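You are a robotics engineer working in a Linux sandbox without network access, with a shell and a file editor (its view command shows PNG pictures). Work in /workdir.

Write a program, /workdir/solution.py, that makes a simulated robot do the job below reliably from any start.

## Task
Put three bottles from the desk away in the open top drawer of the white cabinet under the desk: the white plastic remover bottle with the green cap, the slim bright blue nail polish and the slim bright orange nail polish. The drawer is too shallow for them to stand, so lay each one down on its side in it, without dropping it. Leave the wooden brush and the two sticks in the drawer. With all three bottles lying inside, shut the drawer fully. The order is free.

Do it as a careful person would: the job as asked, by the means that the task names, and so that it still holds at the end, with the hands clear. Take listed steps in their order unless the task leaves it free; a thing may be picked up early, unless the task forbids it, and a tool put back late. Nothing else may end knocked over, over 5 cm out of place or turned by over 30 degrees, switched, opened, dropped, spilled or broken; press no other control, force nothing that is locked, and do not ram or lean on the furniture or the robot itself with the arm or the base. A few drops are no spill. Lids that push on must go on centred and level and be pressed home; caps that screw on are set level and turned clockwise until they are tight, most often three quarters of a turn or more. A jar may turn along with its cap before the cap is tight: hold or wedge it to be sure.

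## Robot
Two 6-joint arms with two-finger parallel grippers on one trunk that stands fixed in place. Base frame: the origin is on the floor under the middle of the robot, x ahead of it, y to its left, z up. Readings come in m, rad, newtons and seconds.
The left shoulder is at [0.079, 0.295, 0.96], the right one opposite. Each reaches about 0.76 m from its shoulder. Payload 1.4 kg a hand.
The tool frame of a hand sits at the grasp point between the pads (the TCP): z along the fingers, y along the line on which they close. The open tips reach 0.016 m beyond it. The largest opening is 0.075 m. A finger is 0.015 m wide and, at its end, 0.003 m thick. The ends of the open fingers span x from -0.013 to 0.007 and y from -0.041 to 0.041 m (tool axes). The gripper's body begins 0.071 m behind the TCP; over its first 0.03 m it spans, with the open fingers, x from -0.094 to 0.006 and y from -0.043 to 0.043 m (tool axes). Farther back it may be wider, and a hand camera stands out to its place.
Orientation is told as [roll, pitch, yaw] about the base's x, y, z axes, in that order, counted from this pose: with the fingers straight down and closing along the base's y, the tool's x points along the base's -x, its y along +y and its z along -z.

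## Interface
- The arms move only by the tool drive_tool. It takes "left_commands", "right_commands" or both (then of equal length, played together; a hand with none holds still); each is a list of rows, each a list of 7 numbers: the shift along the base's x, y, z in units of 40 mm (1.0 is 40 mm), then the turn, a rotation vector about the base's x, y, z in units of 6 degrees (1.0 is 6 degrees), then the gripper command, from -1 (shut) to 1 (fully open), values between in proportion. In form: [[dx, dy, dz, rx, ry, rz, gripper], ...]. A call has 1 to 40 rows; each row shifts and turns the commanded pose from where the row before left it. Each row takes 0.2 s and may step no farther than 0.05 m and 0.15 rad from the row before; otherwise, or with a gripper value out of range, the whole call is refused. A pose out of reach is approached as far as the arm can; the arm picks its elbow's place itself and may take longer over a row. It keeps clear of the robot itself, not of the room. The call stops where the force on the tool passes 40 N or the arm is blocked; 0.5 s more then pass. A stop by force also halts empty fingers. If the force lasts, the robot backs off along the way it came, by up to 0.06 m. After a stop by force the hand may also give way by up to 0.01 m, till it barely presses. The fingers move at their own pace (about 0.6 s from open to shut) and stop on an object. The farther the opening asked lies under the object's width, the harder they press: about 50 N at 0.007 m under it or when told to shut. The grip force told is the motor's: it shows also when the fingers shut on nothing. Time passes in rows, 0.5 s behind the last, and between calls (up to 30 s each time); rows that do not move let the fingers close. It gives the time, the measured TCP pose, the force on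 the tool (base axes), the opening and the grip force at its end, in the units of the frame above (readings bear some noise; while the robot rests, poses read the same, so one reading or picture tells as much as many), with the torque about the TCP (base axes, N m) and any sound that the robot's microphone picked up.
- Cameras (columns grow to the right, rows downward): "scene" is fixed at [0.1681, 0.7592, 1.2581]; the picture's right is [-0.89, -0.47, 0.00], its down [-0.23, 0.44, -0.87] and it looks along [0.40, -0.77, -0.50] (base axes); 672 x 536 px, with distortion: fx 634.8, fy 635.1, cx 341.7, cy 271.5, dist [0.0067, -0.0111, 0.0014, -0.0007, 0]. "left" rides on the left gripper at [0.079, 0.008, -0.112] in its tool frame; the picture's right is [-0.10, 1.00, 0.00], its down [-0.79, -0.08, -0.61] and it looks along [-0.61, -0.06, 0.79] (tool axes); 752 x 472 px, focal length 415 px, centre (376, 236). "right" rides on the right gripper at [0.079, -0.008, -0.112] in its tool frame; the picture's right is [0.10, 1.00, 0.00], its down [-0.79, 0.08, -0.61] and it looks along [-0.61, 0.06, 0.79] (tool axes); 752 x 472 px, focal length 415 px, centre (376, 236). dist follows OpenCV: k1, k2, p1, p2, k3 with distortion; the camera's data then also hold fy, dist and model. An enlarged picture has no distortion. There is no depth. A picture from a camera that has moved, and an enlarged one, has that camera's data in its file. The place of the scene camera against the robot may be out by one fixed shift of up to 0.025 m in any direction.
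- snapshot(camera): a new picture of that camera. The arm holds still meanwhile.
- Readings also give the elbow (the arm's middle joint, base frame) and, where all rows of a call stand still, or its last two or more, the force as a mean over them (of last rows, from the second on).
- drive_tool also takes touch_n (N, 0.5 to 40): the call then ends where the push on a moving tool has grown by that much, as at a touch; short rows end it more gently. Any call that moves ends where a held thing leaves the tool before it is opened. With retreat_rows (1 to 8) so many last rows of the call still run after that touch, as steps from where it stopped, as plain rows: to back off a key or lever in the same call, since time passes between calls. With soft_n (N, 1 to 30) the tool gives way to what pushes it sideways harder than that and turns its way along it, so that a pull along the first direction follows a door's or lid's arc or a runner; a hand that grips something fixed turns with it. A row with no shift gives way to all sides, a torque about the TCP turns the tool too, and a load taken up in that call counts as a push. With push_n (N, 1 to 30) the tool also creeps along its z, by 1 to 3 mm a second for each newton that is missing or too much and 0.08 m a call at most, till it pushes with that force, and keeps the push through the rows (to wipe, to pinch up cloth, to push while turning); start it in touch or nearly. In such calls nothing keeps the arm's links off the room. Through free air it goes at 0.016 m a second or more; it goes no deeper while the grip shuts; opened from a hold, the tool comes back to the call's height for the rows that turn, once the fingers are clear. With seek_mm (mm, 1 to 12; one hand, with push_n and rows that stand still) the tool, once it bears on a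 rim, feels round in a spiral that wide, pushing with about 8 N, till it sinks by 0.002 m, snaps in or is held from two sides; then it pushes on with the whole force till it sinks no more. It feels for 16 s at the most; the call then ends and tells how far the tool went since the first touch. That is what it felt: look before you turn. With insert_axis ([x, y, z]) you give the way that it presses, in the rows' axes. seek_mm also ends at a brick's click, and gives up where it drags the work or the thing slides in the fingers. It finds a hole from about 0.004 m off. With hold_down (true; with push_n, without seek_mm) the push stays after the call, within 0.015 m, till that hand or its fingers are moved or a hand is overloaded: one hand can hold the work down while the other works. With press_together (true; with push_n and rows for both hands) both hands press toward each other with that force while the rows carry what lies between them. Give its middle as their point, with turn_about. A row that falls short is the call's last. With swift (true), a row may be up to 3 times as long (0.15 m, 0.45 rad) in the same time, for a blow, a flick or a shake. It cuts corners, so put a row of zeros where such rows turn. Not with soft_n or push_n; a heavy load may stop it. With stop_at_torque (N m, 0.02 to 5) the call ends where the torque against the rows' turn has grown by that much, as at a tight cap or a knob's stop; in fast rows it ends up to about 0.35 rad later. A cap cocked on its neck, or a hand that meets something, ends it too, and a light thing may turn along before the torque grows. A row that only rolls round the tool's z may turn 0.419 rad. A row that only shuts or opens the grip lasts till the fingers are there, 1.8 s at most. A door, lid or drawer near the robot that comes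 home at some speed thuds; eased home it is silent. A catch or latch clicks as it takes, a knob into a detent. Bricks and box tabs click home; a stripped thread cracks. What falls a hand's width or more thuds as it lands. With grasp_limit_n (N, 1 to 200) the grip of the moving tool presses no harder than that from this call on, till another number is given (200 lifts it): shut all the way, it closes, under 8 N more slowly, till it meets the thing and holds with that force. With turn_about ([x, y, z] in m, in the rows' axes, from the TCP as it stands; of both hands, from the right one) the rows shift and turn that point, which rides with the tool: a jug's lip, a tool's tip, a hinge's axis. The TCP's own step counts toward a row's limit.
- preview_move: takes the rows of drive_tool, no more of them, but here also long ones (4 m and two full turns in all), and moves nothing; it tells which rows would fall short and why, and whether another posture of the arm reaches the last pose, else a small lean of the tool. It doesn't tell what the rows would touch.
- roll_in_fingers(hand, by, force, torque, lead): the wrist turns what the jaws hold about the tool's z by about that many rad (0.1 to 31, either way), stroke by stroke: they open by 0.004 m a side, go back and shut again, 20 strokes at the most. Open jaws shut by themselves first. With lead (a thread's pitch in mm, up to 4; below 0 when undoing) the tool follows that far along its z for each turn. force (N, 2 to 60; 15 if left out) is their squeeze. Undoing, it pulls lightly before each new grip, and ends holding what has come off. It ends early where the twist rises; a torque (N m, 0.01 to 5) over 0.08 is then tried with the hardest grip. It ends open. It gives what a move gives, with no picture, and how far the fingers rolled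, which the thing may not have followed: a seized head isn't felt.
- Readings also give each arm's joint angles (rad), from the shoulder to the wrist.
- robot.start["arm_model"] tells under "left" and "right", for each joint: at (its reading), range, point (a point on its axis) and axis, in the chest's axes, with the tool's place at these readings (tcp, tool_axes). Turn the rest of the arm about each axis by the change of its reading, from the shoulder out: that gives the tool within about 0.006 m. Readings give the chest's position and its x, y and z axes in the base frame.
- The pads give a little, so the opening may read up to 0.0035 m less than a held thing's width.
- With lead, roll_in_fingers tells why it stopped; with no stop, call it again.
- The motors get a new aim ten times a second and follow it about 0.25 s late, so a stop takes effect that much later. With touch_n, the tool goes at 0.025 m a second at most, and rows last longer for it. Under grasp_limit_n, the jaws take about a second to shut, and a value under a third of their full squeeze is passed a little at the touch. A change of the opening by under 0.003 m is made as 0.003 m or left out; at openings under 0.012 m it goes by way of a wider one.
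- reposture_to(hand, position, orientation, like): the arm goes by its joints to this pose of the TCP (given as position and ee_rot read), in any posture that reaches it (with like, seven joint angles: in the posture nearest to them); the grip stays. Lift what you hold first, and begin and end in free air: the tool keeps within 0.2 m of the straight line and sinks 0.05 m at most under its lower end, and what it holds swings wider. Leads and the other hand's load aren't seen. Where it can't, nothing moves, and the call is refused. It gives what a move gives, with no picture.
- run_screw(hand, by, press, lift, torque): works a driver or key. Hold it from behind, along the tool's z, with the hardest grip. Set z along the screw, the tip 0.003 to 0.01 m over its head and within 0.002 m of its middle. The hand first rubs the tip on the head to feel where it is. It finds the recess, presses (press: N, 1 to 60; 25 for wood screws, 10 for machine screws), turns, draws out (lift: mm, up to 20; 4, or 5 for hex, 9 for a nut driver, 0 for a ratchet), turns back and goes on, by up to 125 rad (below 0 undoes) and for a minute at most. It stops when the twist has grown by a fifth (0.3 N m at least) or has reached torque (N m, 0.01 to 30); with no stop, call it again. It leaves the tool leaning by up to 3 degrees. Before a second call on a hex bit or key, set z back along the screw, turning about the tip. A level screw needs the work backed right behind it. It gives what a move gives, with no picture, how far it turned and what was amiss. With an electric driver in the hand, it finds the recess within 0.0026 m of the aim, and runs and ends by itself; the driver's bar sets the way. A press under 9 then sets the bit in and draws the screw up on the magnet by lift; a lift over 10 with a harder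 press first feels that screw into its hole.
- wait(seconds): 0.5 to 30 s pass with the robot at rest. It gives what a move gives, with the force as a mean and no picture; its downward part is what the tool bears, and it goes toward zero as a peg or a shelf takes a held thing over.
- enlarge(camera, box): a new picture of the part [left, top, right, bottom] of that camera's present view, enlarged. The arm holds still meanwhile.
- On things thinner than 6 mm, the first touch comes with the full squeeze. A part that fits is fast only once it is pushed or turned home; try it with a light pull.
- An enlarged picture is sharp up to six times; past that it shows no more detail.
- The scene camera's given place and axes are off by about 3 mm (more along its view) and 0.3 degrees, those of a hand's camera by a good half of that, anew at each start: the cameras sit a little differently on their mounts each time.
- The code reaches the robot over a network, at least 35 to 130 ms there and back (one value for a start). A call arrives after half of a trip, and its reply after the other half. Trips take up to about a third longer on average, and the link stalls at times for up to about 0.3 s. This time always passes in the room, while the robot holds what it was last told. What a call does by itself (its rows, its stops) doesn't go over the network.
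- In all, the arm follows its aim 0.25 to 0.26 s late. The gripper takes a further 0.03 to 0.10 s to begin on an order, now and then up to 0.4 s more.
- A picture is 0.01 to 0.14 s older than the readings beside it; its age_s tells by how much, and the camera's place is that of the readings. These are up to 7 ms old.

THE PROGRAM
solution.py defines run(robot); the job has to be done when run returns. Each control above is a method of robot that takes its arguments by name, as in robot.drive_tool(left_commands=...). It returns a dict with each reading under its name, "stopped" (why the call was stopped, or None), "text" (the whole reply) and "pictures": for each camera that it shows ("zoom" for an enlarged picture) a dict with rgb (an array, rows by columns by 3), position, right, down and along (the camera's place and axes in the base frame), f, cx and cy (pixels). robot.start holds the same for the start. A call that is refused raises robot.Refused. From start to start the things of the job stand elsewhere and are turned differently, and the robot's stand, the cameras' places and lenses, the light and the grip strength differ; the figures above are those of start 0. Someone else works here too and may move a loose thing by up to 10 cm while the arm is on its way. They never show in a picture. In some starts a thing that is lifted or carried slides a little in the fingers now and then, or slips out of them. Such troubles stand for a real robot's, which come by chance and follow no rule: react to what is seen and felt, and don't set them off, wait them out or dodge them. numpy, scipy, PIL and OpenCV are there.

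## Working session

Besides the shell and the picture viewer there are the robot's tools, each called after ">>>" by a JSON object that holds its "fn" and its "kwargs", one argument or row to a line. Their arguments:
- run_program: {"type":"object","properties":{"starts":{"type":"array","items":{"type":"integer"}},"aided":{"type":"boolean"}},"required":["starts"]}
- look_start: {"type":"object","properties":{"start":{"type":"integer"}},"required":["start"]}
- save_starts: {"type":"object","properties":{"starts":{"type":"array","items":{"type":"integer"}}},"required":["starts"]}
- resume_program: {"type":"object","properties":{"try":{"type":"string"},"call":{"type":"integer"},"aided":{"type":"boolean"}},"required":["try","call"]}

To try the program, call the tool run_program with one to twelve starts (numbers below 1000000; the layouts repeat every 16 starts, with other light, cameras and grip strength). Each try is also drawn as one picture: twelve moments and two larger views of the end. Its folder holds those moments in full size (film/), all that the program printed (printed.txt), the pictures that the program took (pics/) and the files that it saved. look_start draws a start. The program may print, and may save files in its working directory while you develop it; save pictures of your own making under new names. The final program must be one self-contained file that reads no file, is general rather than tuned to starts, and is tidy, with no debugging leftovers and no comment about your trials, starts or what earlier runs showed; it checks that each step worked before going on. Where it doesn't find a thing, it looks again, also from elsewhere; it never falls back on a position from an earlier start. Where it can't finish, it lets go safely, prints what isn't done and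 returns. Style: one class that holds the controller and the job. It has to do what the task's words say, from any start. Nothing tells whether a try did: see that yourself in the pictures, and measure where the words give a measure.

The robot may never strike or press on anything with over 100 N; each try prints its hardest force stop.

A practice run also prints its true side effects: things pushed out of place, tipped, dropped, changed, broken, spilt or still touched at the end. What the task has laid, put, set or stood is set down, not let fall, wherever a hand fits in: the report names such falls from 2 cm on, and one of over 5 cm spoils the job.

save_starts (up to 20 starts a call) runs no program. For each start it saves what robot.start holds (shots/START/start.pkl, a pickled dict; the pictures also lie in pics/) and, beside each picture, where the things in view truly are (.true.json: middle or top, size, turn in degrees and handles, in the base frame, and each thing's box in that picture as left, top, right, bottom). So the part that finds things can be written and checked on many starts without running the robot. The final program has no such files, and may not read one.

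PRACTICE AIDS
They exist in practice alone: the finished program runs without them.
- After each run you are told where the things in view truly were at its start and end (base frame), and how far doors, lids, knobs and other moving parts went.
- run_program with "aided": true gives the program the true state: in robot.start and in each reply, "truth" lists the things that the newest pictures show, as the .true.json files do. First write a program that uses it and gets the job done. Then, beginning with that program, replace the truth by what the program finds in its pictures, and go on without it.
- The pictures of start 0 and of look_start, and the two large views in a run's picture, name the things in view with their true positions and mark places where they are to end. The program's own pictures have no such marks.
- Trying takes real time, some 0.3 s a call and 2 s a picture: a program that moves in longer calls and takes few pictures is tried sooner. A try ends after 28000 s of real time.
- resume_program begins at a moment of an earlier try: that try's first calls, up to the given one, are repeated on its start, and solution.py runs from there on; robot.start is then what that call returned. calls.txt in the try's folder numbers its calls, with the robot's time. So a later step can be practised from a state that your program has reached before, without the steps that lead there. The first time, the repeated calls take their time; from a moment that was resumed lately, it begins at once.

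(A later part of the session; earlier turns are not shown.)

>>> {"fn": "run_program", "kwargs": {
  "starts": [15,20,22,9,8,13],
  "aided": true
}}

```text
start 15: the program ran to its end; ended at 386 s after 129 calls; force stops 0; side effects: none; picture: runs/013_start15/film.png
truly, at the start (base frame, m): tangerine nail polish middle [0.68, 0.035, 0.769], turned -90.0 degrees; top pedestal drawer inside top [0.643, 0.02, 0.49], turned -90.0 degrees; cobalt nail polish middle [0.73, -0.03, 0.769], turned -90.0 degrees; polish remover bottle middle [0.741, 0.124, 0.806], turned -160.0 degrees; top pedestal drawer middle [0.583, 0.02, 0.503], slid to 0.3 (shut 0.0, open 0.455); tangerine nail polish brush cap middle [0.68, 0.035, 0.783], turned -90.0 degrees
truly, at the end (base frame, m): tangerine nail polish middle [0.771, -0.089, 0.503], turned 0.0 degrees; cobalt nail polish middle [0.938, -0.071, 0.503], turned 21.0 degrees; polish remover bottle middle [0.908, -0.002, 0.514], turned -58.0 degrees; top pedestal drawer middle [0.883, 0.02, 0.503], slid to -0.0 (shut 0.0, open 0.455)
truly, parts that move: top pedestal drawer slides from 0 (shut) to 455 (open) mm: 300 at the start, 0 to 300.1 on the way, -0 at the end; magnifier lens turns from 0 (shut) to 80 (open) degrees: 0 at the start, 0 to 0 on the way, 0 at the end; middle pedestal drawer slides from 0 (shut) to 455 (open) mm: 0 at the start, 0 to 0 on the way, 0 at the end; dryer switch turns from -11 (shut) to 11 (open) degrees: -11 at the start, -11 to -11 on the way, -11 at the end; dryer fan turns from 0 (shut) to 360 (open) degrees: 0 at the start, 0 to 0 on the way, 0 at the end

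start 20: the program ran to its end; ended at 358 s after 125 calls; force stops 0; side effects: none; picture: runs/013_start20/film.png
truly, at the start (base frame, m): tangerine nail polish middle [0.68, 0.035, 0.769], turned -90.0 degrees; top pedestal drawer inside top [0.643, 0.02, 0.49], turned -90.0 degrees; cobalt nail polish middle [0.73, -0.03, 0.769], turned -90.0 degrees; polish remover bottle middle [0.79, 0.092, 0.806], turned 143.0 degrees; top pedestal drawer middle [0.583, 0.02, 0.503], slid to 0.3 (shut 0.0, open 0.455); tangerine nail polish brush cap middle [0.68, 0.035, 0.783], turned -90.0 degrees
truly, at the end (base frame, m): top pedestal drawer middle [0.883, 0.02, 0.503], slid to -0.0 (shut 0.0, open 0.455)
truly, parts that move: top pedestal drawer slides from 0 (shut) to 455 (open) mm: 300 at the start, 0 to 300.1 on the way, -0 at the end; magnifier lens turns from 0 (shut) to 80 (open) degrees: 0 at the start, 0 to 0 on the way, 0 at the end; shaker switch turns from -11 (shut) to 11 (open) degrees: -11 at the start, -11 to -11 on the way, -11 at the end; middle pedestal drawer slides from 0 (shut) to 455 (open) mm: 0 at the start, 0 to 0 on the way, 0 at the end; dryer switch turns from -11 (shut) to 11 (open) degrees: -11 at the start, -11 to -11 on the way, -11 at the end; dryer fan turns from 0 (shut) to 360 (open) degrees: 0 at the start, 0 to 0 on the way, 0 at the end; shaker cup slides from -8 (shut) to 8 (open) mm: 0 at the start, 0 to 0 on the way, 0 at the end

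start 22: the program ran to its end; ended at 358 s after 121 calls; force stops 0; side effects: none; picture: runs/013_start22/film.png
truly, at the start (base frame, m): tangerine nail polish middle [0.63, -0.015, 0.769], turned -90.0 degrees; top pedestal drawer inside top [0.593, -0.03, 0.49], turned -90.0 degrees; cobalt nail polish middle [0.68, -0.08, 0.769], turned -90.0 degrees; polish remover bottle middle [0.773, -0.019, 0.806], turned -86.0 degrees; top pedestal drawer middle [0.533, -0.03, 0.503], slid to 0.3 (shut 0.0, open 0.455); tangerine nail polish brush cap middle [0.63, -0.015, 0.783], turned -90.0 degrees; cobalt nail polish brush cap middle [0.68, -0.08, 0.783], turned -90.0 degrees
truly, at the end (base frame, m): tangerine nail polish middle [0.712, -0.145, 0.503], turned -1.0 degrees; polish remover bottle middle [0.86, 0.002, 0.514], turned -169.0 degrees; top pedestal drawer middle [0.833, -0.03, 0.503], slid to -0.0 (shut 0.0, open 0.455)
truly, parts that move: top pedestal drawer slides from 0 (shut) to 455 (open) mm: 300 at the start, -0 to 300 on the way, -0 at the end; magnifier lens turns from 0 (shut) to 80 (open) degrees: 0 at the start, 0 to 0 on the way, 0 at the end; middle pedestal drawer slides from 0 (shut) to 455 (open) mm: 0 at the start, 0 to 0 on the way, 0 at the end; dryer switch turns from -11 (shut) to 11 (open) degrees: -11 at the start, -11 to -11 on the way, -11 at the end; shaker switch turns from -11 (shut) to 11 (open) degrees: -11 at the start, -11 to -11 on the way, -11 at the end; shaker cup slides from -8 (shut) to 8 (open) mm: 0 at the start, 0 to 0 on the way, 0 at the end

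start 9: the program ran to its end; ended at 357 s after 128 calls; force stops 0; side effects: none; picture: runs/013_start9/film.png
truly, at the start (base frame, m): tangerine nail polish middle [0.63, 0.085, 0.769], turned -90.0 degrees; top pedestal drawer inside top [0.593, 0.07, 0.49], turned -90.0 degrees; cobalt nail polish middle [0.68, 0.02, 0.769], turned -90.0 degrees; polish remover bottle middle [0.801, 0.108, 0.806], turned -106.0 degrees; top pedestal drawer middle [0.533, 0.07, 0.503], slid to 0.3 (shut 0.0, open 0.455); tangerine nail polish brush cap middle [0.63, 0.085, 0.783], turned -90.0 degrees; cobalt nail polish brush cap middle [0.68, 0.02, 0.783], turned -90.0 degrees
truly, at the end (base frame, m): top pedestal drawer middle [0.833, 0.07, 0.503], slid to -0.0 (shut 0.0, open 0.455); top chest drawer middle [0.15, -0.742, 0.81], slid to -0.0 (shut 0.0, open 0.343)
truly, parts that move: top pedestal drawer slides from 0 (shut) to 455 (open) mm: 300 at the start, -0 to 300 on the way, -0 at the end; middle pedestal drawer slides from 0 (shut) to 455 (open) mm: 0 at the start, 0 to 0 on the way, 0 at the end; dryer switch turns from -11 (shut) to 11 (open) degrees: -11 at the start, -11 to -11 on the way, -11 at the end; dryer fan turns from 0 (shut) to 360 (open) degrees: 0 at the start, 0 to 0 on the way, 0 at the end; magnifier lens turns from 0 (shut) to 80 (open) degrees: 0 at the start, 0 to 0 on the way, 0 at the end; shaker cup slides from -8 (shut) to 8 (open) mm: 0 at the start, 0 to 0 on the way, 0 at the end; top chest drawer slides from 0 (shut) to 343 (open) mm: -0 at the start, -0 to -0 on the way, -0 at the end

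start 8: the program ran to its end; ended at 415 s after 147 calls; force stops 0; side effects: none; picture: runs/013_start8/film.png
truly, at the start (base frame, m): tangerine nail polish middle [0.58, 0.035, 0.769], turned -90.0 degrees; top pedestal drawer inside top [0.543, 0.02, 0.49], turned -90.0 degrees; cobalt nail polish middle [0.63, -0.03, 0.769], turned -90.0 degrees; polish remover bottle middle [0.716, 0.129, 0.806], turned -134.0 degrees; top pedestal drawer middle [0.483, 0.02, 0.503], slid to 0.3 (shut 0.0, open 0.455); tangerine nail polish brush cap middle [0.58, 0.035, 0.783], turned -90.0 degrees; cobalt nail polish brush cap middle [0.63, -0.03, 0.783], turned -90.0 degrees; lid middle [0.716, 0.129, 0.867], turned -134.0 degrees
truly, at the end (base frame, m): top pedestal drawer middle [0.783, 0.02, 0.503], slid to -0.0 (shut 0.0, open 0.455)
truly, parts that move: top pedestal drawer slides from 0 (shut) to 455 (open) mm: 300 at the start, -0 to 300 on the way, -0 at the end; magnifier lens turns from 0 (shut) to 80 (open) degrees: 0 at the start, 0 to 0 on the way, 0 at the end; shaker switch turns from -11 (shut) to 11 (open) degrees: -11 at the start, -11 to -11 on the way, -11 at the end; middle pedestal drawer slides from 0 (shut) to 455 (open) mm: 0 at the start, 0 to 0 on the way, 0 at the end; dryer switch turns from -11 (shut) to 11 (open) degrees: -11 at the start, -11 to -11 on the way, -11 at the end; dryer fan turns from 0 (shut) to 360 (open) degrees: 0 at the start, 0 to 0 on the way, 0 at the end

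start 13: the program ran to its end; ended at 369 s after 125 calls; force stops 0; side effects: none; picture: runs/013_start13/film.png
truly, at the start (base frame, m): tangerine nail polish middle [0.68, 0.085, 0.769], turned -90.0 degrees; top pedestal drawer inside top [0.643, 0.07, 0.49], turned -90.0 degrees; cobalt nail polish middle [0.73, 0.02, 0.769], turned -90.0 degrees; polish remover bottle middle [0.757, 0.298, 0.806], turned 133.0 degrees; top pedestal drawer middle [0.583, 0.07, 0.503], slid to 0.3 (shut 0.0, open 0.455); tangerine nail polish brush cap middle [0.68, 0.085, 0.783], turned -90.0 degrees
truly, at the end (base frame, m): top pedestal drawer middle [0.883, 0.07, 0.503], slid to -0.0 (shut 0.0, open 0.455); top chest drawer middle [0.2, -0.742, 0.81], slid to -0.0 (shut 0.0, open 0.343)
truly, parts that move: top pedestal drawer slides from 0 (shut) to 455 (open) mm: 300 at the start, -0 to 300.1 on the way, -0 at the end; middle pedestal drawer slides from 0 (shut) to 455 (open) mm: 0 at the start, 0 to 0 on the way, 0 at the end; magnifier lens turns from 0 (shut) to 80 (open) degrees: 0 at the start, 0 to 0 on the way, 0 at the end; shaker switch turns from -11 (shut) to 11 (open) degrees: -11 at the start, -11 to -11 on the way, -11 at the end; dryer switch turns from -11 (shut) to 11 (open) degrees: -11 at the start, -11 to -11 on the way, -11 at the end; dryer fan turns from 0 (shut) to 360 (open) degrees: 0 at the start, 0 to 0 on the way, 0 at the end; top chest drawer slides from 0 (shut) to 343 (open) mm: -0 at the start, -0 to -0 on the way, -0 at the end
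```

```bash
cd /workdir && cat tools/sum.sh; cat tools/moved.py | head -30; for r in runs/013_*; do echo $r; cat $r/printed.txt | head; grep -E "^PLAN|^END" $r/log.txt | cut -c1-200; done; python tools/moved.py 013
```

```text
#!/bin/bash
# brief account of runs
for d in /workdir/runs/$1*; do echo "== $(basename $d) $(tail -1 $d/log.txt | cut -c1-14) pics $(grep -c LOOK $d/log.txt)"; sed -E "s/ +/ /g; s/\[ /[/g" $d/log.txt | grep -E "PLAN|PRINT|stopped|heard': '[^c]" | sed -E 's/ nail polish| bottle//; s/ place \[.*//' | cut -c1-${2:-150}; done
import pickle,glob,sys,numpy as np
for d in sorted(sum((glob.glob(f'/workdir/runs/{a}*') for a in sys.argv[1:]),[])):
    try:rec=pickle.load(open(d+'/rec.pkl','rb'))
    except Exception:continue
    last={};msgs=[]
    for r in rec:
        now={}
        for t in r['truth'] or []:
            if 'centre' in t and 'cap' not in t['name'] and t['name']!='lid' and 'drawer' not in t['name']:now.setdefault(t['name'],[]).append(np.array(t['centre']))
        if r['state'][3]<.2:break
        for n,ps in now.items():
            for p in ps:
                old=last.setdefault(n,[])
                if old:
                    k=int(np.argmin([np.linalg.norm(p-o) for o in old]));dd=np.linalg.norm(p-old[k])
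                    held=r['grip'] and r['grip'][0][:3]==dict(tan='ora',cob='blu',pol='rem').get(n[:3])
                    if dd>.006 and (len(old)>=len(ps) and abs(p[2]-old[k][2])<.05) and not held:msgs.append(f"pic{r['n']} {n} {np.round((p-old[k])*1000)}")
            if len(ps)>=len(last[n]):last[n]=ps
    print(d.split('/')[-1],'; '.join(msgs[:8]))
runs/013_start13
PLAN (22s) orange nail polish left cost 2.03 slant 80 foot [29.2  0.   7.2] op 0.062 gm 21 | bed [-211.9  -16. ] hd 33 tilt 16 lean -9 m 15 fall 7 place [-220.2  -21.   512.2]
PLAN (13s) blue nail polish right cost 3.35 slant 85 foot [29.2 -0.  10.6] op 0.062 gm 15 | bed [-211.4 -102.8] hd 94 tilt 15 lean -4 m 16 fall 7 place [-211.2 -114.1  517.9]
PLAN (6s) remover bottle left cost 3.41 slant 75 foot [82.6 -0.  20.1] op 0.075 gm 22 | bed [-80.6 -12. ] hd 86 tilt 8 lean -33 m 19 fall 7 place [-78.4   5.  523. ]
END real 689 state [686.4  62.9  -4.6  -1. ]
runs/013_start15
PLAN (11s) orange nail polish right cost 1.58 slant 85 foot [29.7 -0.   4.6] op 0.062 gm 22 | bed [-214.6  -99.3] hd 91 tilt 16 lean 1 m 19 fall 7 place [-214.3 -109.   512.5]
PLAN (21s) blue nail polish right cost 2.71 slant 85 foot [29.2 -0.  10.6] op 0.062 gm 22 | bed [-75.3 -94.7] hd 114 tilt 13 lean -34 m 19 fall 6 place [ -74.9 -106.4  515.9]
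PLAN (3s) remover bottle left cost 4.43 slant 70 foot [57.1 -0.  18.6] op 0.075 gm 23 | bed [-87.1  -0.6] hd -148 tilt 10 lean 35 m 17 fall 10 place [-80.1   2.5 522.5]
END real 688 state [681.3  14.2  -7.3  -0.9]
runs/013_start20
PLAN (18s) orange nail polish right cost 1.46 slant 85 foot [29.7 -0.   4.6] op 0.062 gm 22 | bed [-212.3 -102.6] hd 92 tilt 13 lean -1 m 18 fall 6 place [-211.9 -112.3  511.4]
PLAN (8s) blue nail polish right cost 2.83 slant 85 foot [29.2  0.  10.6] op 0.062 gm 21 | bed [-208.7    2.7] hd -4 tilt 17 lean 23 m 15 fall 7 place [-220.1    0.3  517.2]
PLAN (1s) remover bottle left cost 6.72 slant 75 foot [80.6 -0.  27.8] op 0.075 gm 19 | bed [-75.  -13.7] hd 85 tilt 3 lean -36 m 19 fall 3 place [-77.2   3.3 522.9]
END real 633 state [674.6  18.6   2.9  -0.8]
runs/013_start22
PLAN (6s) orange nail polish right cost 0.70 slant 85 foot [29.7 -0.   4.6] op 0.062 gm 20 | bed [-217.3 -103.1] hd 90 tilt 6 lean 8 m 21 fall 4 place [-217.1 -112.8  508.8]
PLAN (17s) blue nail polish right cost 1.71 slant 80 foot [28.2 -0.  13.1] op 0.062 gm 18 | bed [-74.9 -94.7] hd 103 tilt 5 lean -26 m 20 fall 4 place [ -76.1 -105.3  514.3]
PLAN (1s) remover bottle right cost 3.90 slant 75 foot [80.6 -0.  27.8] op 0.075 gm 19 | bed [-82.8  35.2] hd -81 tilt 5 lean 33 m 19 fall 5 place [-83.5  18.4 526.3]
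END real 671 state [625.9 -35.8  -4.9  -0.7]
runs/013_start8
PLAN (19s) orange nail polish right cost 1.01 slant 80 foot [29.2 -0.   7.2] op 0.062 gm 21 | bed [-218.3 -101. ] hd 88 tilt 7 lean 9 m 21 fall 5 place [-218.4 -110.7  509.5]
PLAN (26s) blue nail polish right cost 1.52 slant 75 foot [28.5  0.   9.7] op 0.062 gm 22 | bed [ -75.9 -101.8] hd 108 tilt 10 lean -26 m 20 fall 9 place [ -73.7 -111.3  514.2]
PLAN (5s) remover bottle left cost 1.46 slant 70 foot [74.   0.  24.8] op 0.075 gm 23 | bed [-72.9  19.2] hd -132 tilt 4 lean 19 m 19 fall 3 place [-79.2  11.2 516.8]
END real 795 state [586.5  20.9   6.2  -0.9]
runs/013_start9
PLAN (19s) orange nail polish right cost 1.38 slant 90 foot [30.  0.  2.] op 0.062 gm 23 | bed [-216.8  -96.3] hd 87 tilt 13 lean 9 m 20 fall 6 place [-217.1 -106.   510.8]
PLAN (13s) blue nail polish right cost 2.03 slant 85 foot [29.2 -0.  10.6] op 0.062 gm 23 | bed [-74.9 -99.3] hd 108 tilt 9 lean -28 m 20 fall 5 place [ -75.3 -110.5  514.7]
PLAN (1s) remover bottle left cost 3.02 slant 75 foot [80.6 -0.  27.8] op 0.075 gm 21 | bed [-61.7  32.3] hd -128 tilt 1 lean 21 m 20 fall 1 place [-73.8  20.3 521. ]
END real 653 state [623.7  70.3   2.3  -0.7]
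013_start13 
013_start15 
013_start20 
013_start22 
013_start8 
013_start9 
```

View /workdir/runs/013_start15/film.png

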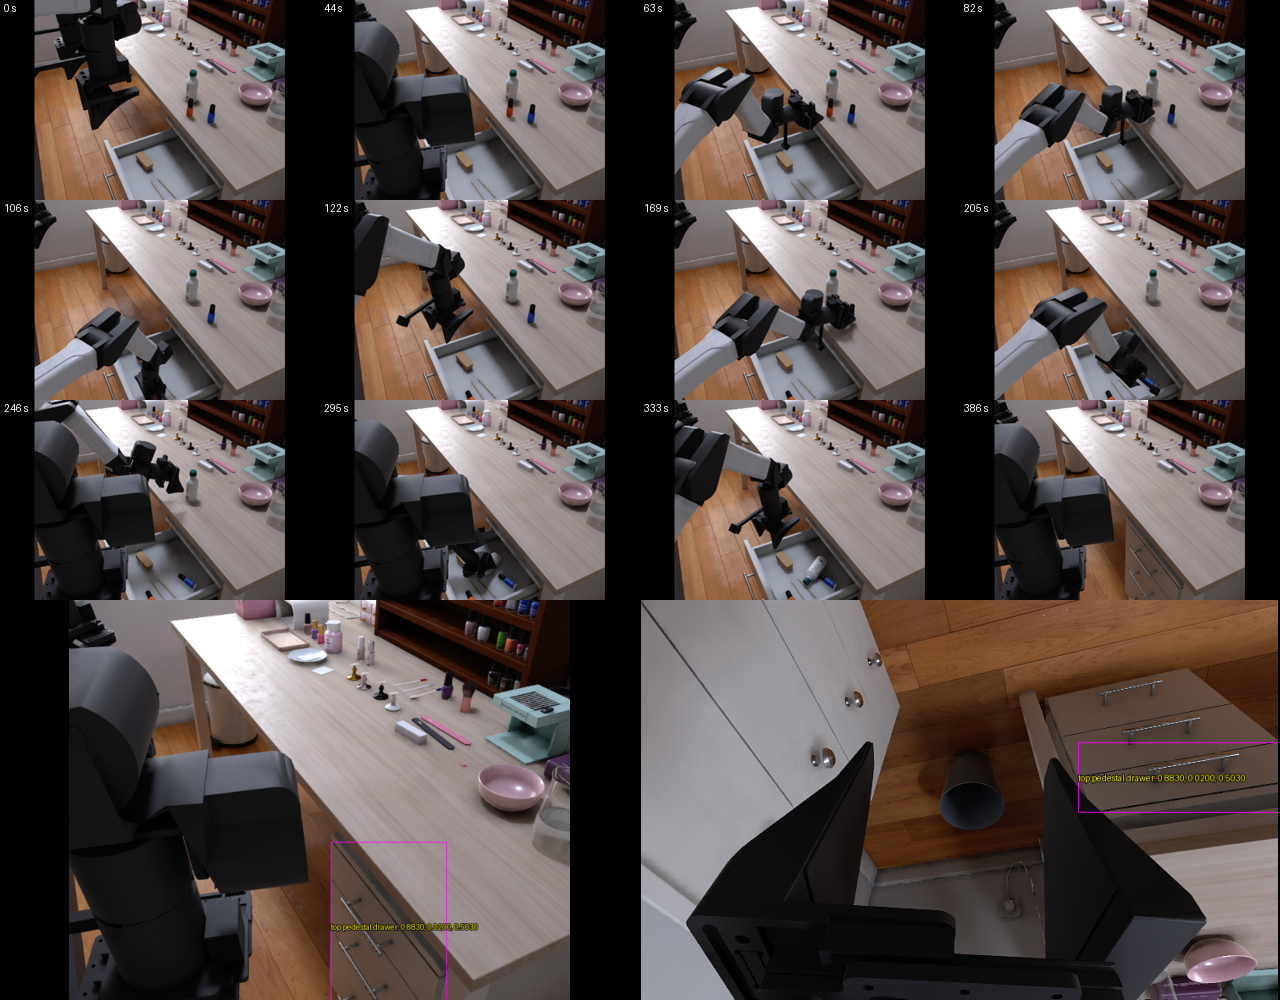

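>>> {"fn": "run_program", "kwargs": {
  "starts": [32,33,34,35,36,37,38,39,42,43,44,46],
  "aided": true
}}

```text
start 32: the program ran to its end; ended at 445 s after 165 calls; force stops 0; side effects: none; picture: runs/014_start32/film.png
truly, at the start (base frame, m): tangerine nail polish middle [0.58, 0.135, 0.769], turned -90.0 degrees; top pedestal drawer inside top [0.543, 0.12, 0.49], turned -90.0 degrees; cobalt nail polish middle [0.63, 0.07, 0.769], turned -90.0 degrees; polish remover bottle middle [0.664, 0.224, 0.806], turned -57.0 degrees; top pedestal drawer middle [0.483, 0.12, 0.503], slid to 0.3 (shut 0.0, open 0.455); tangerine nail polish brush cap middle [0.58, 0.135, 0.783], turned -90.0 degrees; lid middle [0.664, 0.224, 0.867], turned -57.0 degrees; cobalt nail polish brush cap middle [0.63, 0.07, 0.783], turned -90.0 degrees
truly, at the end (base frame, m): top pedestal drawer middle [0.783, 0.12, 0.503], slid to -0.0 (shut 0.0, open 0.455); top chest drawer middle [0.1, -0.692, 0.81], slid to -0.0 (shut 0.0, open 0.343)
truly, parts that move: top pedestal drawer slides from 0 (shut) to 455 (open) mm: 300 at the start, -0 to 300 on the way, -0 at the end; top chest drawer slides from 0 (shut) to 343 (open) mm: -0 at the start, -0 to -0 on the way, -0 at the end; magnifier lens turns from 0 (shut) to 80 (open) degrees: 0 at the start, 0 to 0 on the way, 0 at the end; shaker switch turns from -11 (shut) to 11 (open) degrees: -11 at the start, -11 to -11 on the way, -11 at the end; middle pedestal drawer slides from 0 (shut) to 455 (open) mm: 0 at the start, 0 to 0 on the way, 0 at the end

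start 33: the program ran to its end; ended at 359 s after 118 calls; force stops 0; side effects: none; picture: runs/014_start33/film.png
truly, at the start (base frame, m): tangerine nail polish middle [0.63, 0.085, 0.769], turned -90.0 degrees; top pedestal drawer inside top [0.593, 0.07, 0.49], turned -90.0 degrees; cobalt nail polish middle [0.68, 0.02, 0.769], turned -90.0 degrees; polish remover bottle middle [0.694, 0.183, 0.806], turned 9.0 degrees; top pedestal drawer middle [0.533, 0.07, 0.503], slid to 0.3 (shut 0.0, open 0.455); tangerine nail polish brush cap middle [0.63, 0.085, 0.783], turned -90.0 degrees; lid middle [0.694, 0.183, 0.867], turned 9.0 degrees; cobalt nail polish brush cap middle [0.68, 0.02, 0.783], turned -90.0 degrees
truly, at the end (base frame, m): top pedestal drawer middle [0.833, 0.07, 0.503], slid to -0.0 (shut 0.0, open 0.455); top chest drawer middle [0.15, -0.742, 0.81], slid to -0.0 (shut 0.0, open 0.343)
truly, parts that move: top pedestal drawer slides from 0 (shut) to 455 (open) mm: 300 at the start, -0 to 300 on the way, -0 at the end; magnifier lens turns from 0 (shut) to 80 (open) degrees: 0 at the start, 0 to 0 on the way, 0 at the end; shaker switch turns from -11 (shut) to 11 (open) degrees: -11 at the start, -11 to -11 on the way, -11 at the end; middle pedestal drawer slides from 0 (shut) to 455 (open) mm: 0 at the start, 0 to 0 on the way, 0 at the end; dryer switch turns from -11 (shut) to 11 (open) degrees: -11 at the start, -11 to -11 on the way, -11 at the end; dryer fan turns from 0 (shut) to 360 (open) degrees: 0 at the start, 0 to 0 on the way, 0 at the end; top chest drawer slides from 0 (shut) to 343 (open) mm: -0 at the start, -0 to -0 on the way, -0 at the end

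start 34: the program ran to its end; ended at 343 s after 104 calls; force stops 0; side effects: none; picture: runs/014_start34/film.png
truly, at the start (base frame, m): tangerine nail polish middle [0.63, -0.015, 0.769], turned -90.0 degrees; top pedestal drawer inside top [0.593, -0.03, 0.49], turned -90.0 degrees; cobalt nail polish middle [0.68, -0.08, 0.769], turned -90.0 degrees; polish remover bottle middle [0.628, 0.066, 0.806], turned -27.0 degrees; top pedestal drawer middle [0.533, -0.03, 0.503], slid to 0.3 (shut 0.0, open 0.455); lid middle [0.628, 0.066, 0.867], turned -27.0 degrees; tangerine nail polish brush cap middle [0.63, -0.015, 0.783], turned -90.0 degrees; cobalt nail polish brush cap middle [0.68, -0.08, 0.783], turned -90.0 degrees
truly, at the end (base frame, m): tangerine nail polish middle [0.719, -0.13, 0.503], turned -3.0 degrees; polish remover bottle middle [0.89, -0.072, 0.514], turned 22.0 degrees; top pedestal drawer middle [0.833, -0.03, 0.503], slid to -0.0 (shut 0.0, open 0.455)
truly, parts that move: top pedestal drawer slides from 0 (shut) to 455 (open) mm: 300 at the start, -0 to 300 on the way, -0 at the end; middle pedestal drawer slides from 0 (shut) to 455 (open) mm: 0 at the start, 0 to 0 on the way, 0 at the end; magnifier lens turns from 0 (shut) to 80 (open) degrees: 0 at the start, 0 to 0 on the way, 0 at the end; shaker switch turns from -11 (shut) to 11 (open) degrees: -11 at the start, -11 to -11 on the way, -11 at the end

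start 35: the program ran to its end; ended at 382 s after 129 calls; force stops 0; side effects: none; picture: runs/014_start35/film.png
truly, at the start (base frame, m): tangerine nail polish middle [0.58, 0.085, 0.769], turned -90.0 degrees; top pedestal drawer inside top [0.543, 0.07, 0.49], turned -90.0 degrees; cobalt nail polish middle [0.63, 0.02, 0.769], turned -90.0 degrees; polish remover bottle middle [0.644, 0.157, 0.806], turned 76.0 degrees; top pedestal drawer middle [0.483, 0.07, 0.503], slid to 0.3 (shut 0.0, open 0.455); tangerine nail polish brush cap middle [0.58, 0.085, 0.783], turned -90.0 degrees; lid middle [0.644, 0.157, 0.867], turned 76.0 degrees; cobalt nail polish brush cap middle [0.63, 0.02, 0.783], turned -90.0 degrees
truly, at the end (base frame, m): top pedestal drawer middle [0.783, 0.07, 0.503], slid to -0.0 (shut 0.0, open 0.455); top chest drawer middle [0.1, -0.742, 0.81], slid to -0.0 (shut 0.0, open 0.343)
truly, parts that move: top pedestal drawer slides from 0 (shut) to 455 (open) mm: 300 at the start, -0 to 300 on the way, -0 at the end; top chest drawer slides from 0 (shut) to 343 (open) mm: -0 at the start, -0 to -0 on the way, -0 at the end; magnifier lens turns from 0 (shut) to 80 (open) degrees: 0 at the start, 0 to 0 on the way, 0 at the end; shaker switch turns from -11 (shut) to 11 (open) degrees: -11 at the start, -11 to -11 on the way, -11 at the end; middle pedestal drawer slides from 0 (shut) to 455 (open) mm: 0 at the start, 0 to 0 on the way, 0 at the end

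start 36: the program ran to its end; ended at 366 s after 133 calls; force stops 0; side effects: none; picture: runs/014_start36/film.png
truly, at the start (base frame, m): tangerine nail polish middle [0.68, 0.035, 0.769], turned -90.0 degrees; top pedestal drawer inside top [0.643, 0.02, 0.49], turned -90.0 degrees; cobalt nail polish middle [0.73, -0.03, 0.769], turned -90.0 degrees; polish remover bottle middle [0.79, 0.092, 0.806], turned 143.0 degrees; top pedestal drawer middle [0.583, 0.02, 0.503], slid to 0.3 (shut 0.0, open 0.455); tangerine nail polish brush cap middle [0.68, 0.035, 0.783], turned -90.0 degrees
truly, at the end (base frame, m): top pedestal drawer middle [0.883, 0.02, 0.503], slid to -0.0 (shut 0.0, open 0.455)
truly, parts that move: top pedestal drawer slides from 0 (shut) to 455 (open) mm: 300 at the start, 0 to 300 on the way, -0 at the end; magnifier lens turns from 0 (shut) to 80 (open) degrees: 0 at the start, 0 to 0 on the way, 0 at the end; shaker switch turns from -11 (shut) to 11 (open) degrees: -11 at the start, -11 to -11 on the way, -11 at the end; middle pedestal drawer slides from 0 (shut) to 455 (open) mm: 0 at the start, 0 to 0 on the way, 0 at the end; dryer switch turns from -11 (shut) to 11 (open) degrees: -11 at the start, -11 to -11 on the way, -11 at the end; dryer fan turns from 0 (shut) to 360 (open) degrees: 0 at the start, 0 to 0 on the way, 0 at the end; shaker cup slides from -8 (shut) to 8 (open) mm: 0 at the start, 0 to 0 on the way, 0 at the end

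start 37: the program ran to its end; ended at 414 s after 142 calls; force stops 0; side effects: none; picture: runs/014_start37/film.png
truly, at the start (base frame, m): tangerine nail polish middle [0.506, -0.315, 0.769], turned -135.0 degrees; top pedestal drawer inside top [0.469, -0.299, 0.49], turned -135.0 degrees; cobalt nail polish middle [0.495, -0.396, 0.769], turned -135.0 degrees; polish remover bottle middle [0.585, -0.276, 0.806], turned 124.0 degrees; top pedestal drawer middle [0.426, -0.256, 0.503], slid to 0.3 (shut 0.0, open 0.455); tangerine nail polish brush cap middle [0.506, -0.315, 0.783], turned -135.0 degrees; cobalt nail polish brush cap middle [0.495, -0.396, 0.783], turned -135.0 degrees; lid middle [0.585, -0.276, 0.867], turned 124.0 degrees
truly, at the end (base frame, m): tangerine nail polish middle [0.48, -0.46, 0.503], turned -51.0 degrees; cobalt nail polish middle [0.716, -0.465, 0.503], turned -44.0 degrees; top pedestal drawer middle [0.638, -0.468, 0.503], slid to -0.0 (shut 0.0, open 0.455)
truly, parts that move: top pedestal drawer slides from 0 (shut) to 455 (open) mm: 300 at the start, 0 to 300 on the way, -0 at the end; middle pedestal drawer slides from 0 (shut) to 455 (open) mm: 0 at the start, 0 to 0 on the way, 0 at the end; magnifier lens turns from 0 (shut) to 80 (open) degrees: 0 at the start, 0 to 0 on the way, 0 at the end
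Trying again: the remover bottle is no longer where it was.

start 38: the program ran to its end; ended at 377 s after 130 calls; force stops 0; side effects: none; picture: runs/014_start38/film.png
truly, at the start (base frame, m): tangerine nail polish middle [0.63, -0.015, 0.769], turned -90.0 degrees; top pedestal drawer inside top [0.593, -0.03, 0.49], turned -90.0 degrees; cobalt nail polish middle [0.68, -0.08, 0.769], turned -90.0 degrees; polish remover bottle middle [0.773, -0.019, 0.806], turned -86.0 degrees; top pedestal drawer middle [0.533, -0.03, 0.503], slid to 0.3 (shut 0.0, open 0.455); tangerine nail polish brush cap middle [0.63, -0.015, 0.783], turned -90.0 degrees; cobalt nail polish brush cap middle [0.68, -0.08, 0.783], turned -90.0 degrees
truly, at the end (base frame, m): polish remover bottle middle [0.879, -0.1, 0.514], turned 27.0 degrees; top pedestal drawer middle [0.833, -0.03, 0.503], slid to -0.0 (shut 0.0, open 0.455)
truly, parts that move: top pedestal drawer slides from 0 (shut) to 455 (open) mm: 300 at the start, -0 to 300 on the way, -0 at the end; magnifier lens turns from 0 (shut) to 80 (open) degrees: 0 at the start, 0 to 0 on the way, 0 at the end; shaker switch turns from -11 (shut) to 11 (open) degrees: -11 at the start, -11 to -11 on the way, -11 at the end; dryer switch turns from -11 (shut) to 11 (open) degrees: -11 at the start, -11 to -11 on the way, -11 at the end; shaker cup slides from -8 (shut) to 8 (open) mm: 0 at the start, 0 to 0 on the way, 0 at the end; dryer fan turns from 0 (shut) to 360 (open) degrees: 0 at the start, 0 to 0 on the way, 0 at the end; middle pedestal drawer slides from 0 (shut) to 455 (open) mm: 0 at the start, 0 to 0 on the way, 0 at the end
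Trying again: no bottle that is left can be seen and reached.

start 39: the program ran to its end; ended at 375 s after 132 calls; force stops 0; side effects: none; picture: runs/014_start39/film.png
truly, at the start (base frame, m): tangerine nail polish middle [0.63, 0.085, 0.769], turned -90.0 degrees; top pedestal drawer inside top [0.593, 0.07, 0.49], turned -90.0 degrees; cobalt nail polish middle [0.68, 0.02, 0.769], turned -90.0 degrees; polish remover bottle middle [0.689, 0.295, 0.806], turned 89.0 degrees; top pedestal drawer middle [0.533, 0.07, 0.503], slid to 0.3 (shut 0.0, open 0.455); tangerine nail polish brush cap middle [0.63, 0.085, 0.783], turned -90.0 degrees; lid middle [0.689, 0.295, 0.867], turned 89.0 degrees; cobalt nail polish brush cap middle [0.68, 0.02, 0.783], turned -90.0 degrees
truly, at the end (base frame, m): top pedestal drawer middle [0.833, 0.07, 0.503], slid to -0.0 (shut 0.0, open 0.455); top chest drawer middle [0.15, -0.742, 0.81], slid to -0.0 (shut 0.0, open 0.343)
truly, parts that move: top pedestal drawer slides from 0 (shut) to 455 (open) mm: 300 at the start, 0 to 300 on the way, -0 at the end; top chest drawer slides from 0 (shut) to 343 (open) mm: -0 at the start, -0 to -0 on the way, -0 at the end; magnifier lens turns from 0 (shut) to 80 (open) degrees: 0 at the start, 0 to 0 on the way, 0 at the end; shaker switch turns from -11 (shut) to 11 (open) degrees: -11 at the start, -11 to -11 on the way, -11 at the end; middle pedestal drawer slides from 0 (shut) to 455 (open) mm: 0 at the start, 0 to 0 on the way, 0 at the end

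start 42: the program ran to its end; ended at 347 s after 121 calls; force stops 0; side effects: none; picture: runs/014_start42/film.png
truly, at the start (base frame, m): tangerine nail polish middle [0.63, -0.015, 0.769], turned -90.0 degrees; top pedestal drawer inside top [0.593, -0.03, 0.49], turned -90.0 degrees; cobalt nail polish middle [0.68, -0.08, 0.769], turned -90.0 degrees; polish remover bottle middle [0.714, 0.043, 0.806], turned -76.0 degrees; top pedestal drawer middle [0.533, -0.03, 0.503], slid to 0.3 (shut 0.0, open 0.455); tangerine nail polish brush cap middle [0.63, -0.015, 0.783], turned -90.0 degrees; cobalt nail polish brush cap middle [0.68, -0.08, 0.783], turned -90.0 degrees; lid middle [0.714, 0.043, 0.867], turned -76.0 degrees
truly, at the end (base frame, m): tangerine nail polish middle [0.714, -0.14, 0.503], turned -2.0 degrees; polish remover bottle middle [0.852, -0.005, 0.514], turned -171.0 degrees; top pedestal drawer middle [0.833, -0.03, 0.503], slid to -0.0 (shut 0.0, open 0.455)
truly, parts that move: top pedestal drawer slides from 0 (shut) to 455 (open) mm: 300 at the start, -0 to 300 on the way, -0 at the end; magnifier lens turns from 0 (shut) to 80 (open) degrees: 0 at the start, 0 to 0 on the way, 0 at the end; shaker switch turns from -11 (shut) to 11 (open) degrees: -11 at the start, -11 to -11 on the way, -11 at the end; middle pedestal drawer slides from 0 (shut) to 455 (open) mm: 0 at the start, 0 to 0 on the way, 0 at the end; dryer switch turns from -11 (shut) to 11 (open) degrees: -11 at the start, -11 to -11 on the way, -11 at the end; dryer fan turns from 0 (shut) to 360 (open) degrees: 0 at the start, 0 to 0 on the way, 0 at the end

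start 43: the program ran to its end; ended at 373 s after 130 calls; force stops 0; side effects: none; picture: runs/014_start43/film.png
truly, at the start (base frame, m): tangerine nail polish middle [0.63, 0.085, 0.769], turned -90.0 degrees; top pedestal drawer inside top [0.593, 0.07, 0.49], turned -90.0 degrees; cobalt nail polish middle [0.68, 0.02, 0.769], turned -90.0 degrees; polish remover bottle middle [0.745, 0.222, 0.806], turned 92.0 degrees; top pedestal drawer middle [0.533, 0.07, 0.503], slid to 0.3 (shut 0.0, open 0.455); tangerine nail polish brush cap middle [0.63, 0.085, 0.783], turned -90.0 degrees; cobalt nail polish brush cap middle [0.68, 0.02, 0.783], turned -90.0 degrees; lid middle [0.745, 0.222, 0.867], turned 92.0 degrees
truly, at the end (base frame, m): top pedestal drawer middle [0.833, 0.07, 0.503], slid to -0.0 (shut 0.0, open 0.455); top chest drawer middle [0.15, -0.742, 0.81], slid to -0.0 (shut 0.0, open 0.343)
truly, parts that move: top pedestal drawer slides from 0 (shut) to 455 (open) mm: 300 at the start, -0 to 300 on the way, -0 at the end; top chest drawer slides from 0 (shut) to 343 (open) mm: -0 at the start, -0 to -0 on the way, -0 at the end; magnifier lens turns from 0 (shut) to 80 (open) degrees: 0 at the start, 0 to 0 on the way, 0 at the end; middle pedestal drawer slides from 0 (shut) to 455 (open) mm: 0 at the start, 0 to 0 on the way, 0 at the end; dryer switch turns from -11 (shut) to 11 (open) degrees: -11 at the start, -11 to -11 on the way, -11 at the end; dryer fan turns from 0 (shut) to 360 (open) degrees: 0 at the start, 0 to 0 on the way, 0 at the end; shaker switch turns from -11 (shut) to 11 (open) degrees: -11 at the start, -11 to -11 on the way, -11 at the end

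start 44: the program ran to its end; ended at 344 s after 119 calls; force stops 0; side effects: none; picture: runs/014_start44/film.png
truly, at the start (base frame, m): tangerine nail polish middle [0.63, 0.185, 0.769], turned -90.0 degrees; top pedestal drawer inside top [0.593, 0.17, 0.49], turned -90.0 degrees; cobalt nail polish middle [0.68, 0.12, 0.769], turned -90.0 degrees; polish remover bottle middle [0.71, 0.326, 0.806], turned 71.0 degrees; top pedestal drawer middle [0.533, 0.17, 0.503], slid to 0.3 (shut 0.0, open 0.455); tangerine nail polish brush cap middle [0.63, 0.185, 0.783], turned -90.0 degrees; lid middle [0.71, 0.326, 0.867], turned 71.0 degrees; cobalt nail polish brush cap middle [0.68, 0.12, 0.783], turned -90.0 degrees
truly, at the end (base frame, m): top pedestal drawer middle [0.833, 0.17, 0.503], slid to -0.0 (shut 0.0, open 0.455); top chest drawer middle [0.15, -0.642, 0.81], slid to -0.0 (shut 0.0, open 0.343)
truly, parts that move: top pedestal drawer slides from 0 (shut) to 455 (open) mm: 300 at the start, -0 to 300 on the way, -0 at the end; magnifier lens turns from 0 (shut) to 80 (open) degrees: 0 at the start, 0 to 0 on the way, 0 at the end; middle pedestal drawer slides from 0 (shut) to 455 (open) mm: 0 at the start, 0 to 0 on the way, 0 at the end; dryer switch turns from -11 (shut) to 11 (open) degrees: -11 at the start, -11 to -11 on the way, -11 at the end; dryer fan turns from 0 (shut) to 360 (open) degrees: 0 at the start, 0 to 0 on the way, 0 at the end; top chest drawer slides from 0 (shut) to 343 (open) mm: -0 at the start, -0 to -0 on the way, -0 at the end

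start 46: the program ran to its end; ended at 358 s after 120 calls; force stops 0; side effects: none; picture: runs/014_start46/film.png
truly, at the start (base frame, m): tangerine nail polish middle [0.63, -0.015, 0.769], turned -90.0 degrees; top pedestal drawer inside top [0.593, -0.03, 0.49], turned -90.0 degrees; cobalt nail polish middle [0.68, -0.08, 0.769], turned -90.0 degrees; polish remover bottle middle [0.6, 0.12, 0.806], turned 174.0 degrees; top pedestal drawer middle [0.533, -0.03, 0.503], slid to 0.3 (shut 0.0, open 0.455); lid middle [0.6, 0.12, 0.867], turned 174.0 degrees; tangerine nail polish brush cap middle [0.63, -0.015, 0.783], turned -90.0 degrees; cobalt nail polish brush cap middle [0.68, -0.08, 0.783], turned -90.0 degrees
truly, at the end (base frame, m): tangerine nail polish middle [0.721, -0.146, 0.503], turned -2.0 degrees; polish remover bottle middle [0.872, -0.083, 0.514], turned -161.0 degrees; top pedestal drawer middle [0.833, -0.03, 0.503], slid to -0.0 (shut 0.0, open 0.455)
truly, parts that move: top pedestal drawer slides from 0 (shut) to 455 (open) mm: 300 at the start, -0 to 300 on the way, -0 at the end; middle pedestal drawer slides from 0 (shut) to 455 (open) mm: 0 at the start, 0 to 0 on the way, 0 at the end; magnifier lens turns from 0 (shut) to 80 (open) degrees: 0 at the start, 0 to 0 on the way, 0 at the end
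```

```bash
cd /workdir && python tools/moved.py 014 | awk 'NF>1'; cat tools/log.sh; tools/log.sh 014_start37 170 | grep -n -B22 -A8 PRINT | cut -c1-190; tools/log.sh 014_start38 170 | grep -B12 -A22 PRINT | grep -v "^ #" | cut -c1-190
```

```text
014_start32 pic18 tangerine nail polish [12.  0.  0.]; pic18 orangewood stick [13.  0.  0.]; pic18 orangewood stick [13.  0.  0.]; pic18 nail brush [13.  0.  0.]
#!/bin/bash
sed -E "s/\{\"(left|right) joints allow[^]]*\]\}//; s/ +/ /g; s/\[ /[/g" /workdir/runs/$1*/log.txt | cut -c1-${2:-190}
91- blue CONF S l0.67/1.00 r1.61 s0.50 [52.7 -55.6 740.4] [0 0 100]
92- blue OK S l0.67/1.00 r1.66 s0.50 [52.6 -55.9 739.9] [0 0 100]
93- remo CONF S l1.00/1.00 r2.01 s0.63 [29.5 95.9 742.2] [-1 -1 100]
94- remo OK S l1.00/1.00 r2.02 s0.60 [29.6 93.9 741. ] [0 0 100]
95- oran CONF L l0.17/0.17 r0.53 s0.81 [-223.5 -136.8 502.4] [9 100 2]
96- contents [-167.1 79.4][45.6 102.6 36. ] [-18.5 115.5][30. 22. 12.] [-135.1 -70.6][7.3 108.7 12. ] [-169.9 -71.5][7. 104.9 12. ]
97-PLAN (19s) remover bottle right cost 0.87 slant 65 foot [55.2 -0. 23.5] op 0.075 gm 27 | bed [-60.1 -71.3] hd 109 tilt 6 lean -19 m 19 fall 5 place [-57. -78.5 516.8]
98-TAKE real 408s
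99- route right (2.2s) to [-22.5 56.3 836.7] q [8. 26. 136. -44. 13. 7.] clear [101. 103. 111. 110. 94. 79. 55. 39. 36.]
100- #35 t139 r n15 d [218.2 -78.5 -22.6] at [-23.9 53.8 830.4] F [-3.7, 0.3, 2.5] op 74.9 g0.1 
101- LOOK right pic9 (6.2s) merit 4 hits 70 share 0.77 prior 1.2 out 299.6 tool moved [-4.2 1.1 -0.9]
102- remo CONF S l1.00/1.00 r1.74 s0.61 [34.7 101.9 741.8] [-1 -1 100]
103- remo OK S l0.99/1.00 r1.73 s0.62 [34.3 101.5 741.8] [0 -1 100]
104- route right (2.9s) to [-18.2 60.5 832.6] q [7. 29. 136. -51. 13. 7.] clear [46. 46. 44. 43. 41. 40. 38. 38. 38.]
105- #37 t145 r n4 d [7.2 -3.5 0.8] at [-18. 60.2 833. ] F [0.4, 1.1, 4.1] op 74.9 g0.1 
106- LOOK right pic10 (5.3s) merit 0 hits 21 share 0.85 prior 0.1 out 299.6 tool moved [0. 0. 0.]
107- remo CONF S l0.71/1.00 r1.61 s0.74 [28.1 97.4 740.8] [-1 -1 100]
108- remo OK S l0.69/1.00 r1.58 s0.76 [25.7 94.9 739.9] [0 0 100]
109- slide to [2.3 77. 816.2]
110- #39 t150 r n7 d [28.9 -0.9 -15.8] at [2.4 77.4 815.9] F [-3.6, 1.3, 2.6] op 74.9 g0.1 
111- LOOK right pic11 (5.3s) merit 0 hits 15 share 0.83 prior 0.1 out 299.6 tool moved [0. 0. 0.]
112- remo unconf S l0.30/1.00 r1.08 s0.73 [27.4 97. 739.9] [-1 -1 100]
113:PRINT Trying again: the remover bottle is no longer where it was.
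114-BACK_OFF real 478s
115- slide to [-33.8 49.7 856.5]
116- #41 t155 r n10 d [-46.7 8.1 47.6] at [-34.1 51.2 858.6] F [3.1, -0.3, -2.7] op 74.9 g0.0 
117-SURVEY real 482s
118- route right (1.5s) to [-231.9 -50.6 850.3] q [18. 12. 123. 44. -1. 33.] clear [44. 53. 78. 100. 95. 93. 97. 100. 101.]
119- #42 t159 r n16 d [-211.5 72.8 -15. ] at [-231.2 -51.2 849.4] F [-0.6, -0.6, 0.3] op 74.9 g0.0 
120- LOOK right pic12 (3.1s) merit 39 hits 286 share 0.73 prior 0.4 out 299.6 tool moved [1.8 0.3 0.6]
121- LOOK scene pic13 (4.3s) merit 24 hits 336 share 0.67 prior 0.1 out 299.5 tool moved 
 LOOK scene pic14 (5.3s) merit 35 hits 391 share 0.58 prior 0.0 out 299.2 tool moved 
 oran CONF L l0.83/0.93 r1.85 s0.73 [-228.2 -143.8 503.5] [8 100 6]
 oran OK L l0.87/0.93 r1.92 s0.74 [-227.3 -141.8 502.6] [9 100 0]
 blue CONF L l0.83/0.98 r1.87 s0.41 [-239.8 29.4 502.1] [34 -93 11]
 blue OK L l0.89/0.96 r1.78 s0.48 [-238.7 30.6 502.3] [29 -96 1]
 remo CONF S l1.00/1.00 r2.04 s0.63 [150.6 15.8 737.4] [1 0 100]
 remo OK S l0.91/1.00 r2.00 s0.61 [145.3 12.4 739.6] [0 0 100]
 oran CONF L l0.45/0.46 r1.05 s0.70 [-227.2 -142.8 503.5] [5 100 6]
 blue CONF L l0.83/1.00 r1.70 s0.46 [-244.2 31.1 501.8] [47 -88 12]
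 blue OK L l0.91/1.00 r1.81 s0.39 [-243.8 31.3 502.4] [46 -89 0]
 contents [-166.9 79.7][44.7 99.3 36. ] [-135. -70.5][7. 104.4 12. ] [-170.2 -71.5][6.6 104.7 12. ]
PLAN (0s) NONE
PRINT Trying again: no bottle that is left can be seen and reached.
BACK_OFF real 551s
SURVEY real 551s
 route right (2.2s) to [-410.5 -326.2 996.6] q [-20. -17. 115. 77. 0. 0.] clear [164. 164. 167. 142. 134. 135. 130. 123. 121.]
 route left (2.3s) to [-287.4 54.5 832.4] q [-44. 35. 92. 46. -5. -24.] clear [124. 119. 112. 112. 117. 128. 117. 98. 94.]
 LOOK left pic15 (5.4s) merit 44 hits 314 share 0.78 prior 0.2 out 299.2 tool moved [1.9 1.9 -0.9]
 LOOK scene pic16 (7.6s) merit 25 hits 300 share 0.44 prior 0.0 out 299.2 tool moved 
 oran CONF L l0.70/0.93 r1.65 s0.75 [-228. -143.8 503.5] [7 100 5]
 oran OK L l0.73/0.93 r1.69 s0.75 [-227.3 -141.5 502.5] [9 100 0]
 blue CONF L l0.90/0.94 r1.81 s0.47 [-240.5 32.7 502.3] [32 -95 -1]
 blue OK L l0.92/0.96 r1.84 s0.47 [-238.8 30.5 502.4] [28 -96 1]
 remo unconf S l-0.40/1.00 r0.04 s0.36 [136.5 33.7 736.9] [1 0 100]
 oran CONF L l0.99/1.00 r2.45 s0.53 [-226.3 -140.6 502.2] [4 100 7]
 oran OK L l1.00/1.00 r2.47 s0.52 [-225.2 -141.6 501.7] [5 100 1]
 blue CONF L l1.00/1.00 r2.15 s0.49 [-243.1 29.8 502. ] [46 -89 0]
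 blue OK L l1.00/1.00 r2.21 s0.45 [-245.3 29.1 502.3] [50 -86 1]
 contents [-166.9 79.4][47.1 96.8 36. ] [-134.6 -71.6][7.5 106.8 12. ] [-169.5 -71.5][7.6 104.9 12. ]
 route left (1.8s) to [-95.3 42.9 935.2] q [-34. 45. 55. 47. -12. -17.] clear [89. 96. 114. 140. 167. 165. 172. 180. 181.]
 LOOK left pic17 (2.6s) merit 7 hits 50 share 0.82 prior 0.6 out 299.2 tool moved [-1.7 -0.4 -0.9]
 LOOK scene pic18 (4.3s) merit 25 hits 298 share 0.44 prior 0.0 out 299.3 tool moved 
```

>>> {"fn": "save_starts", "kwargs": {
  "starts": [37,38]
}}

```text
shots/37: start.pkl, pics/000_scene.true.json, pics/000_right.true.json, pics/000_left.true.json
shots/38: start.pkl, pics/000_scene.true.json, pics/000_right.true.json, pics/000_left.true.json
```

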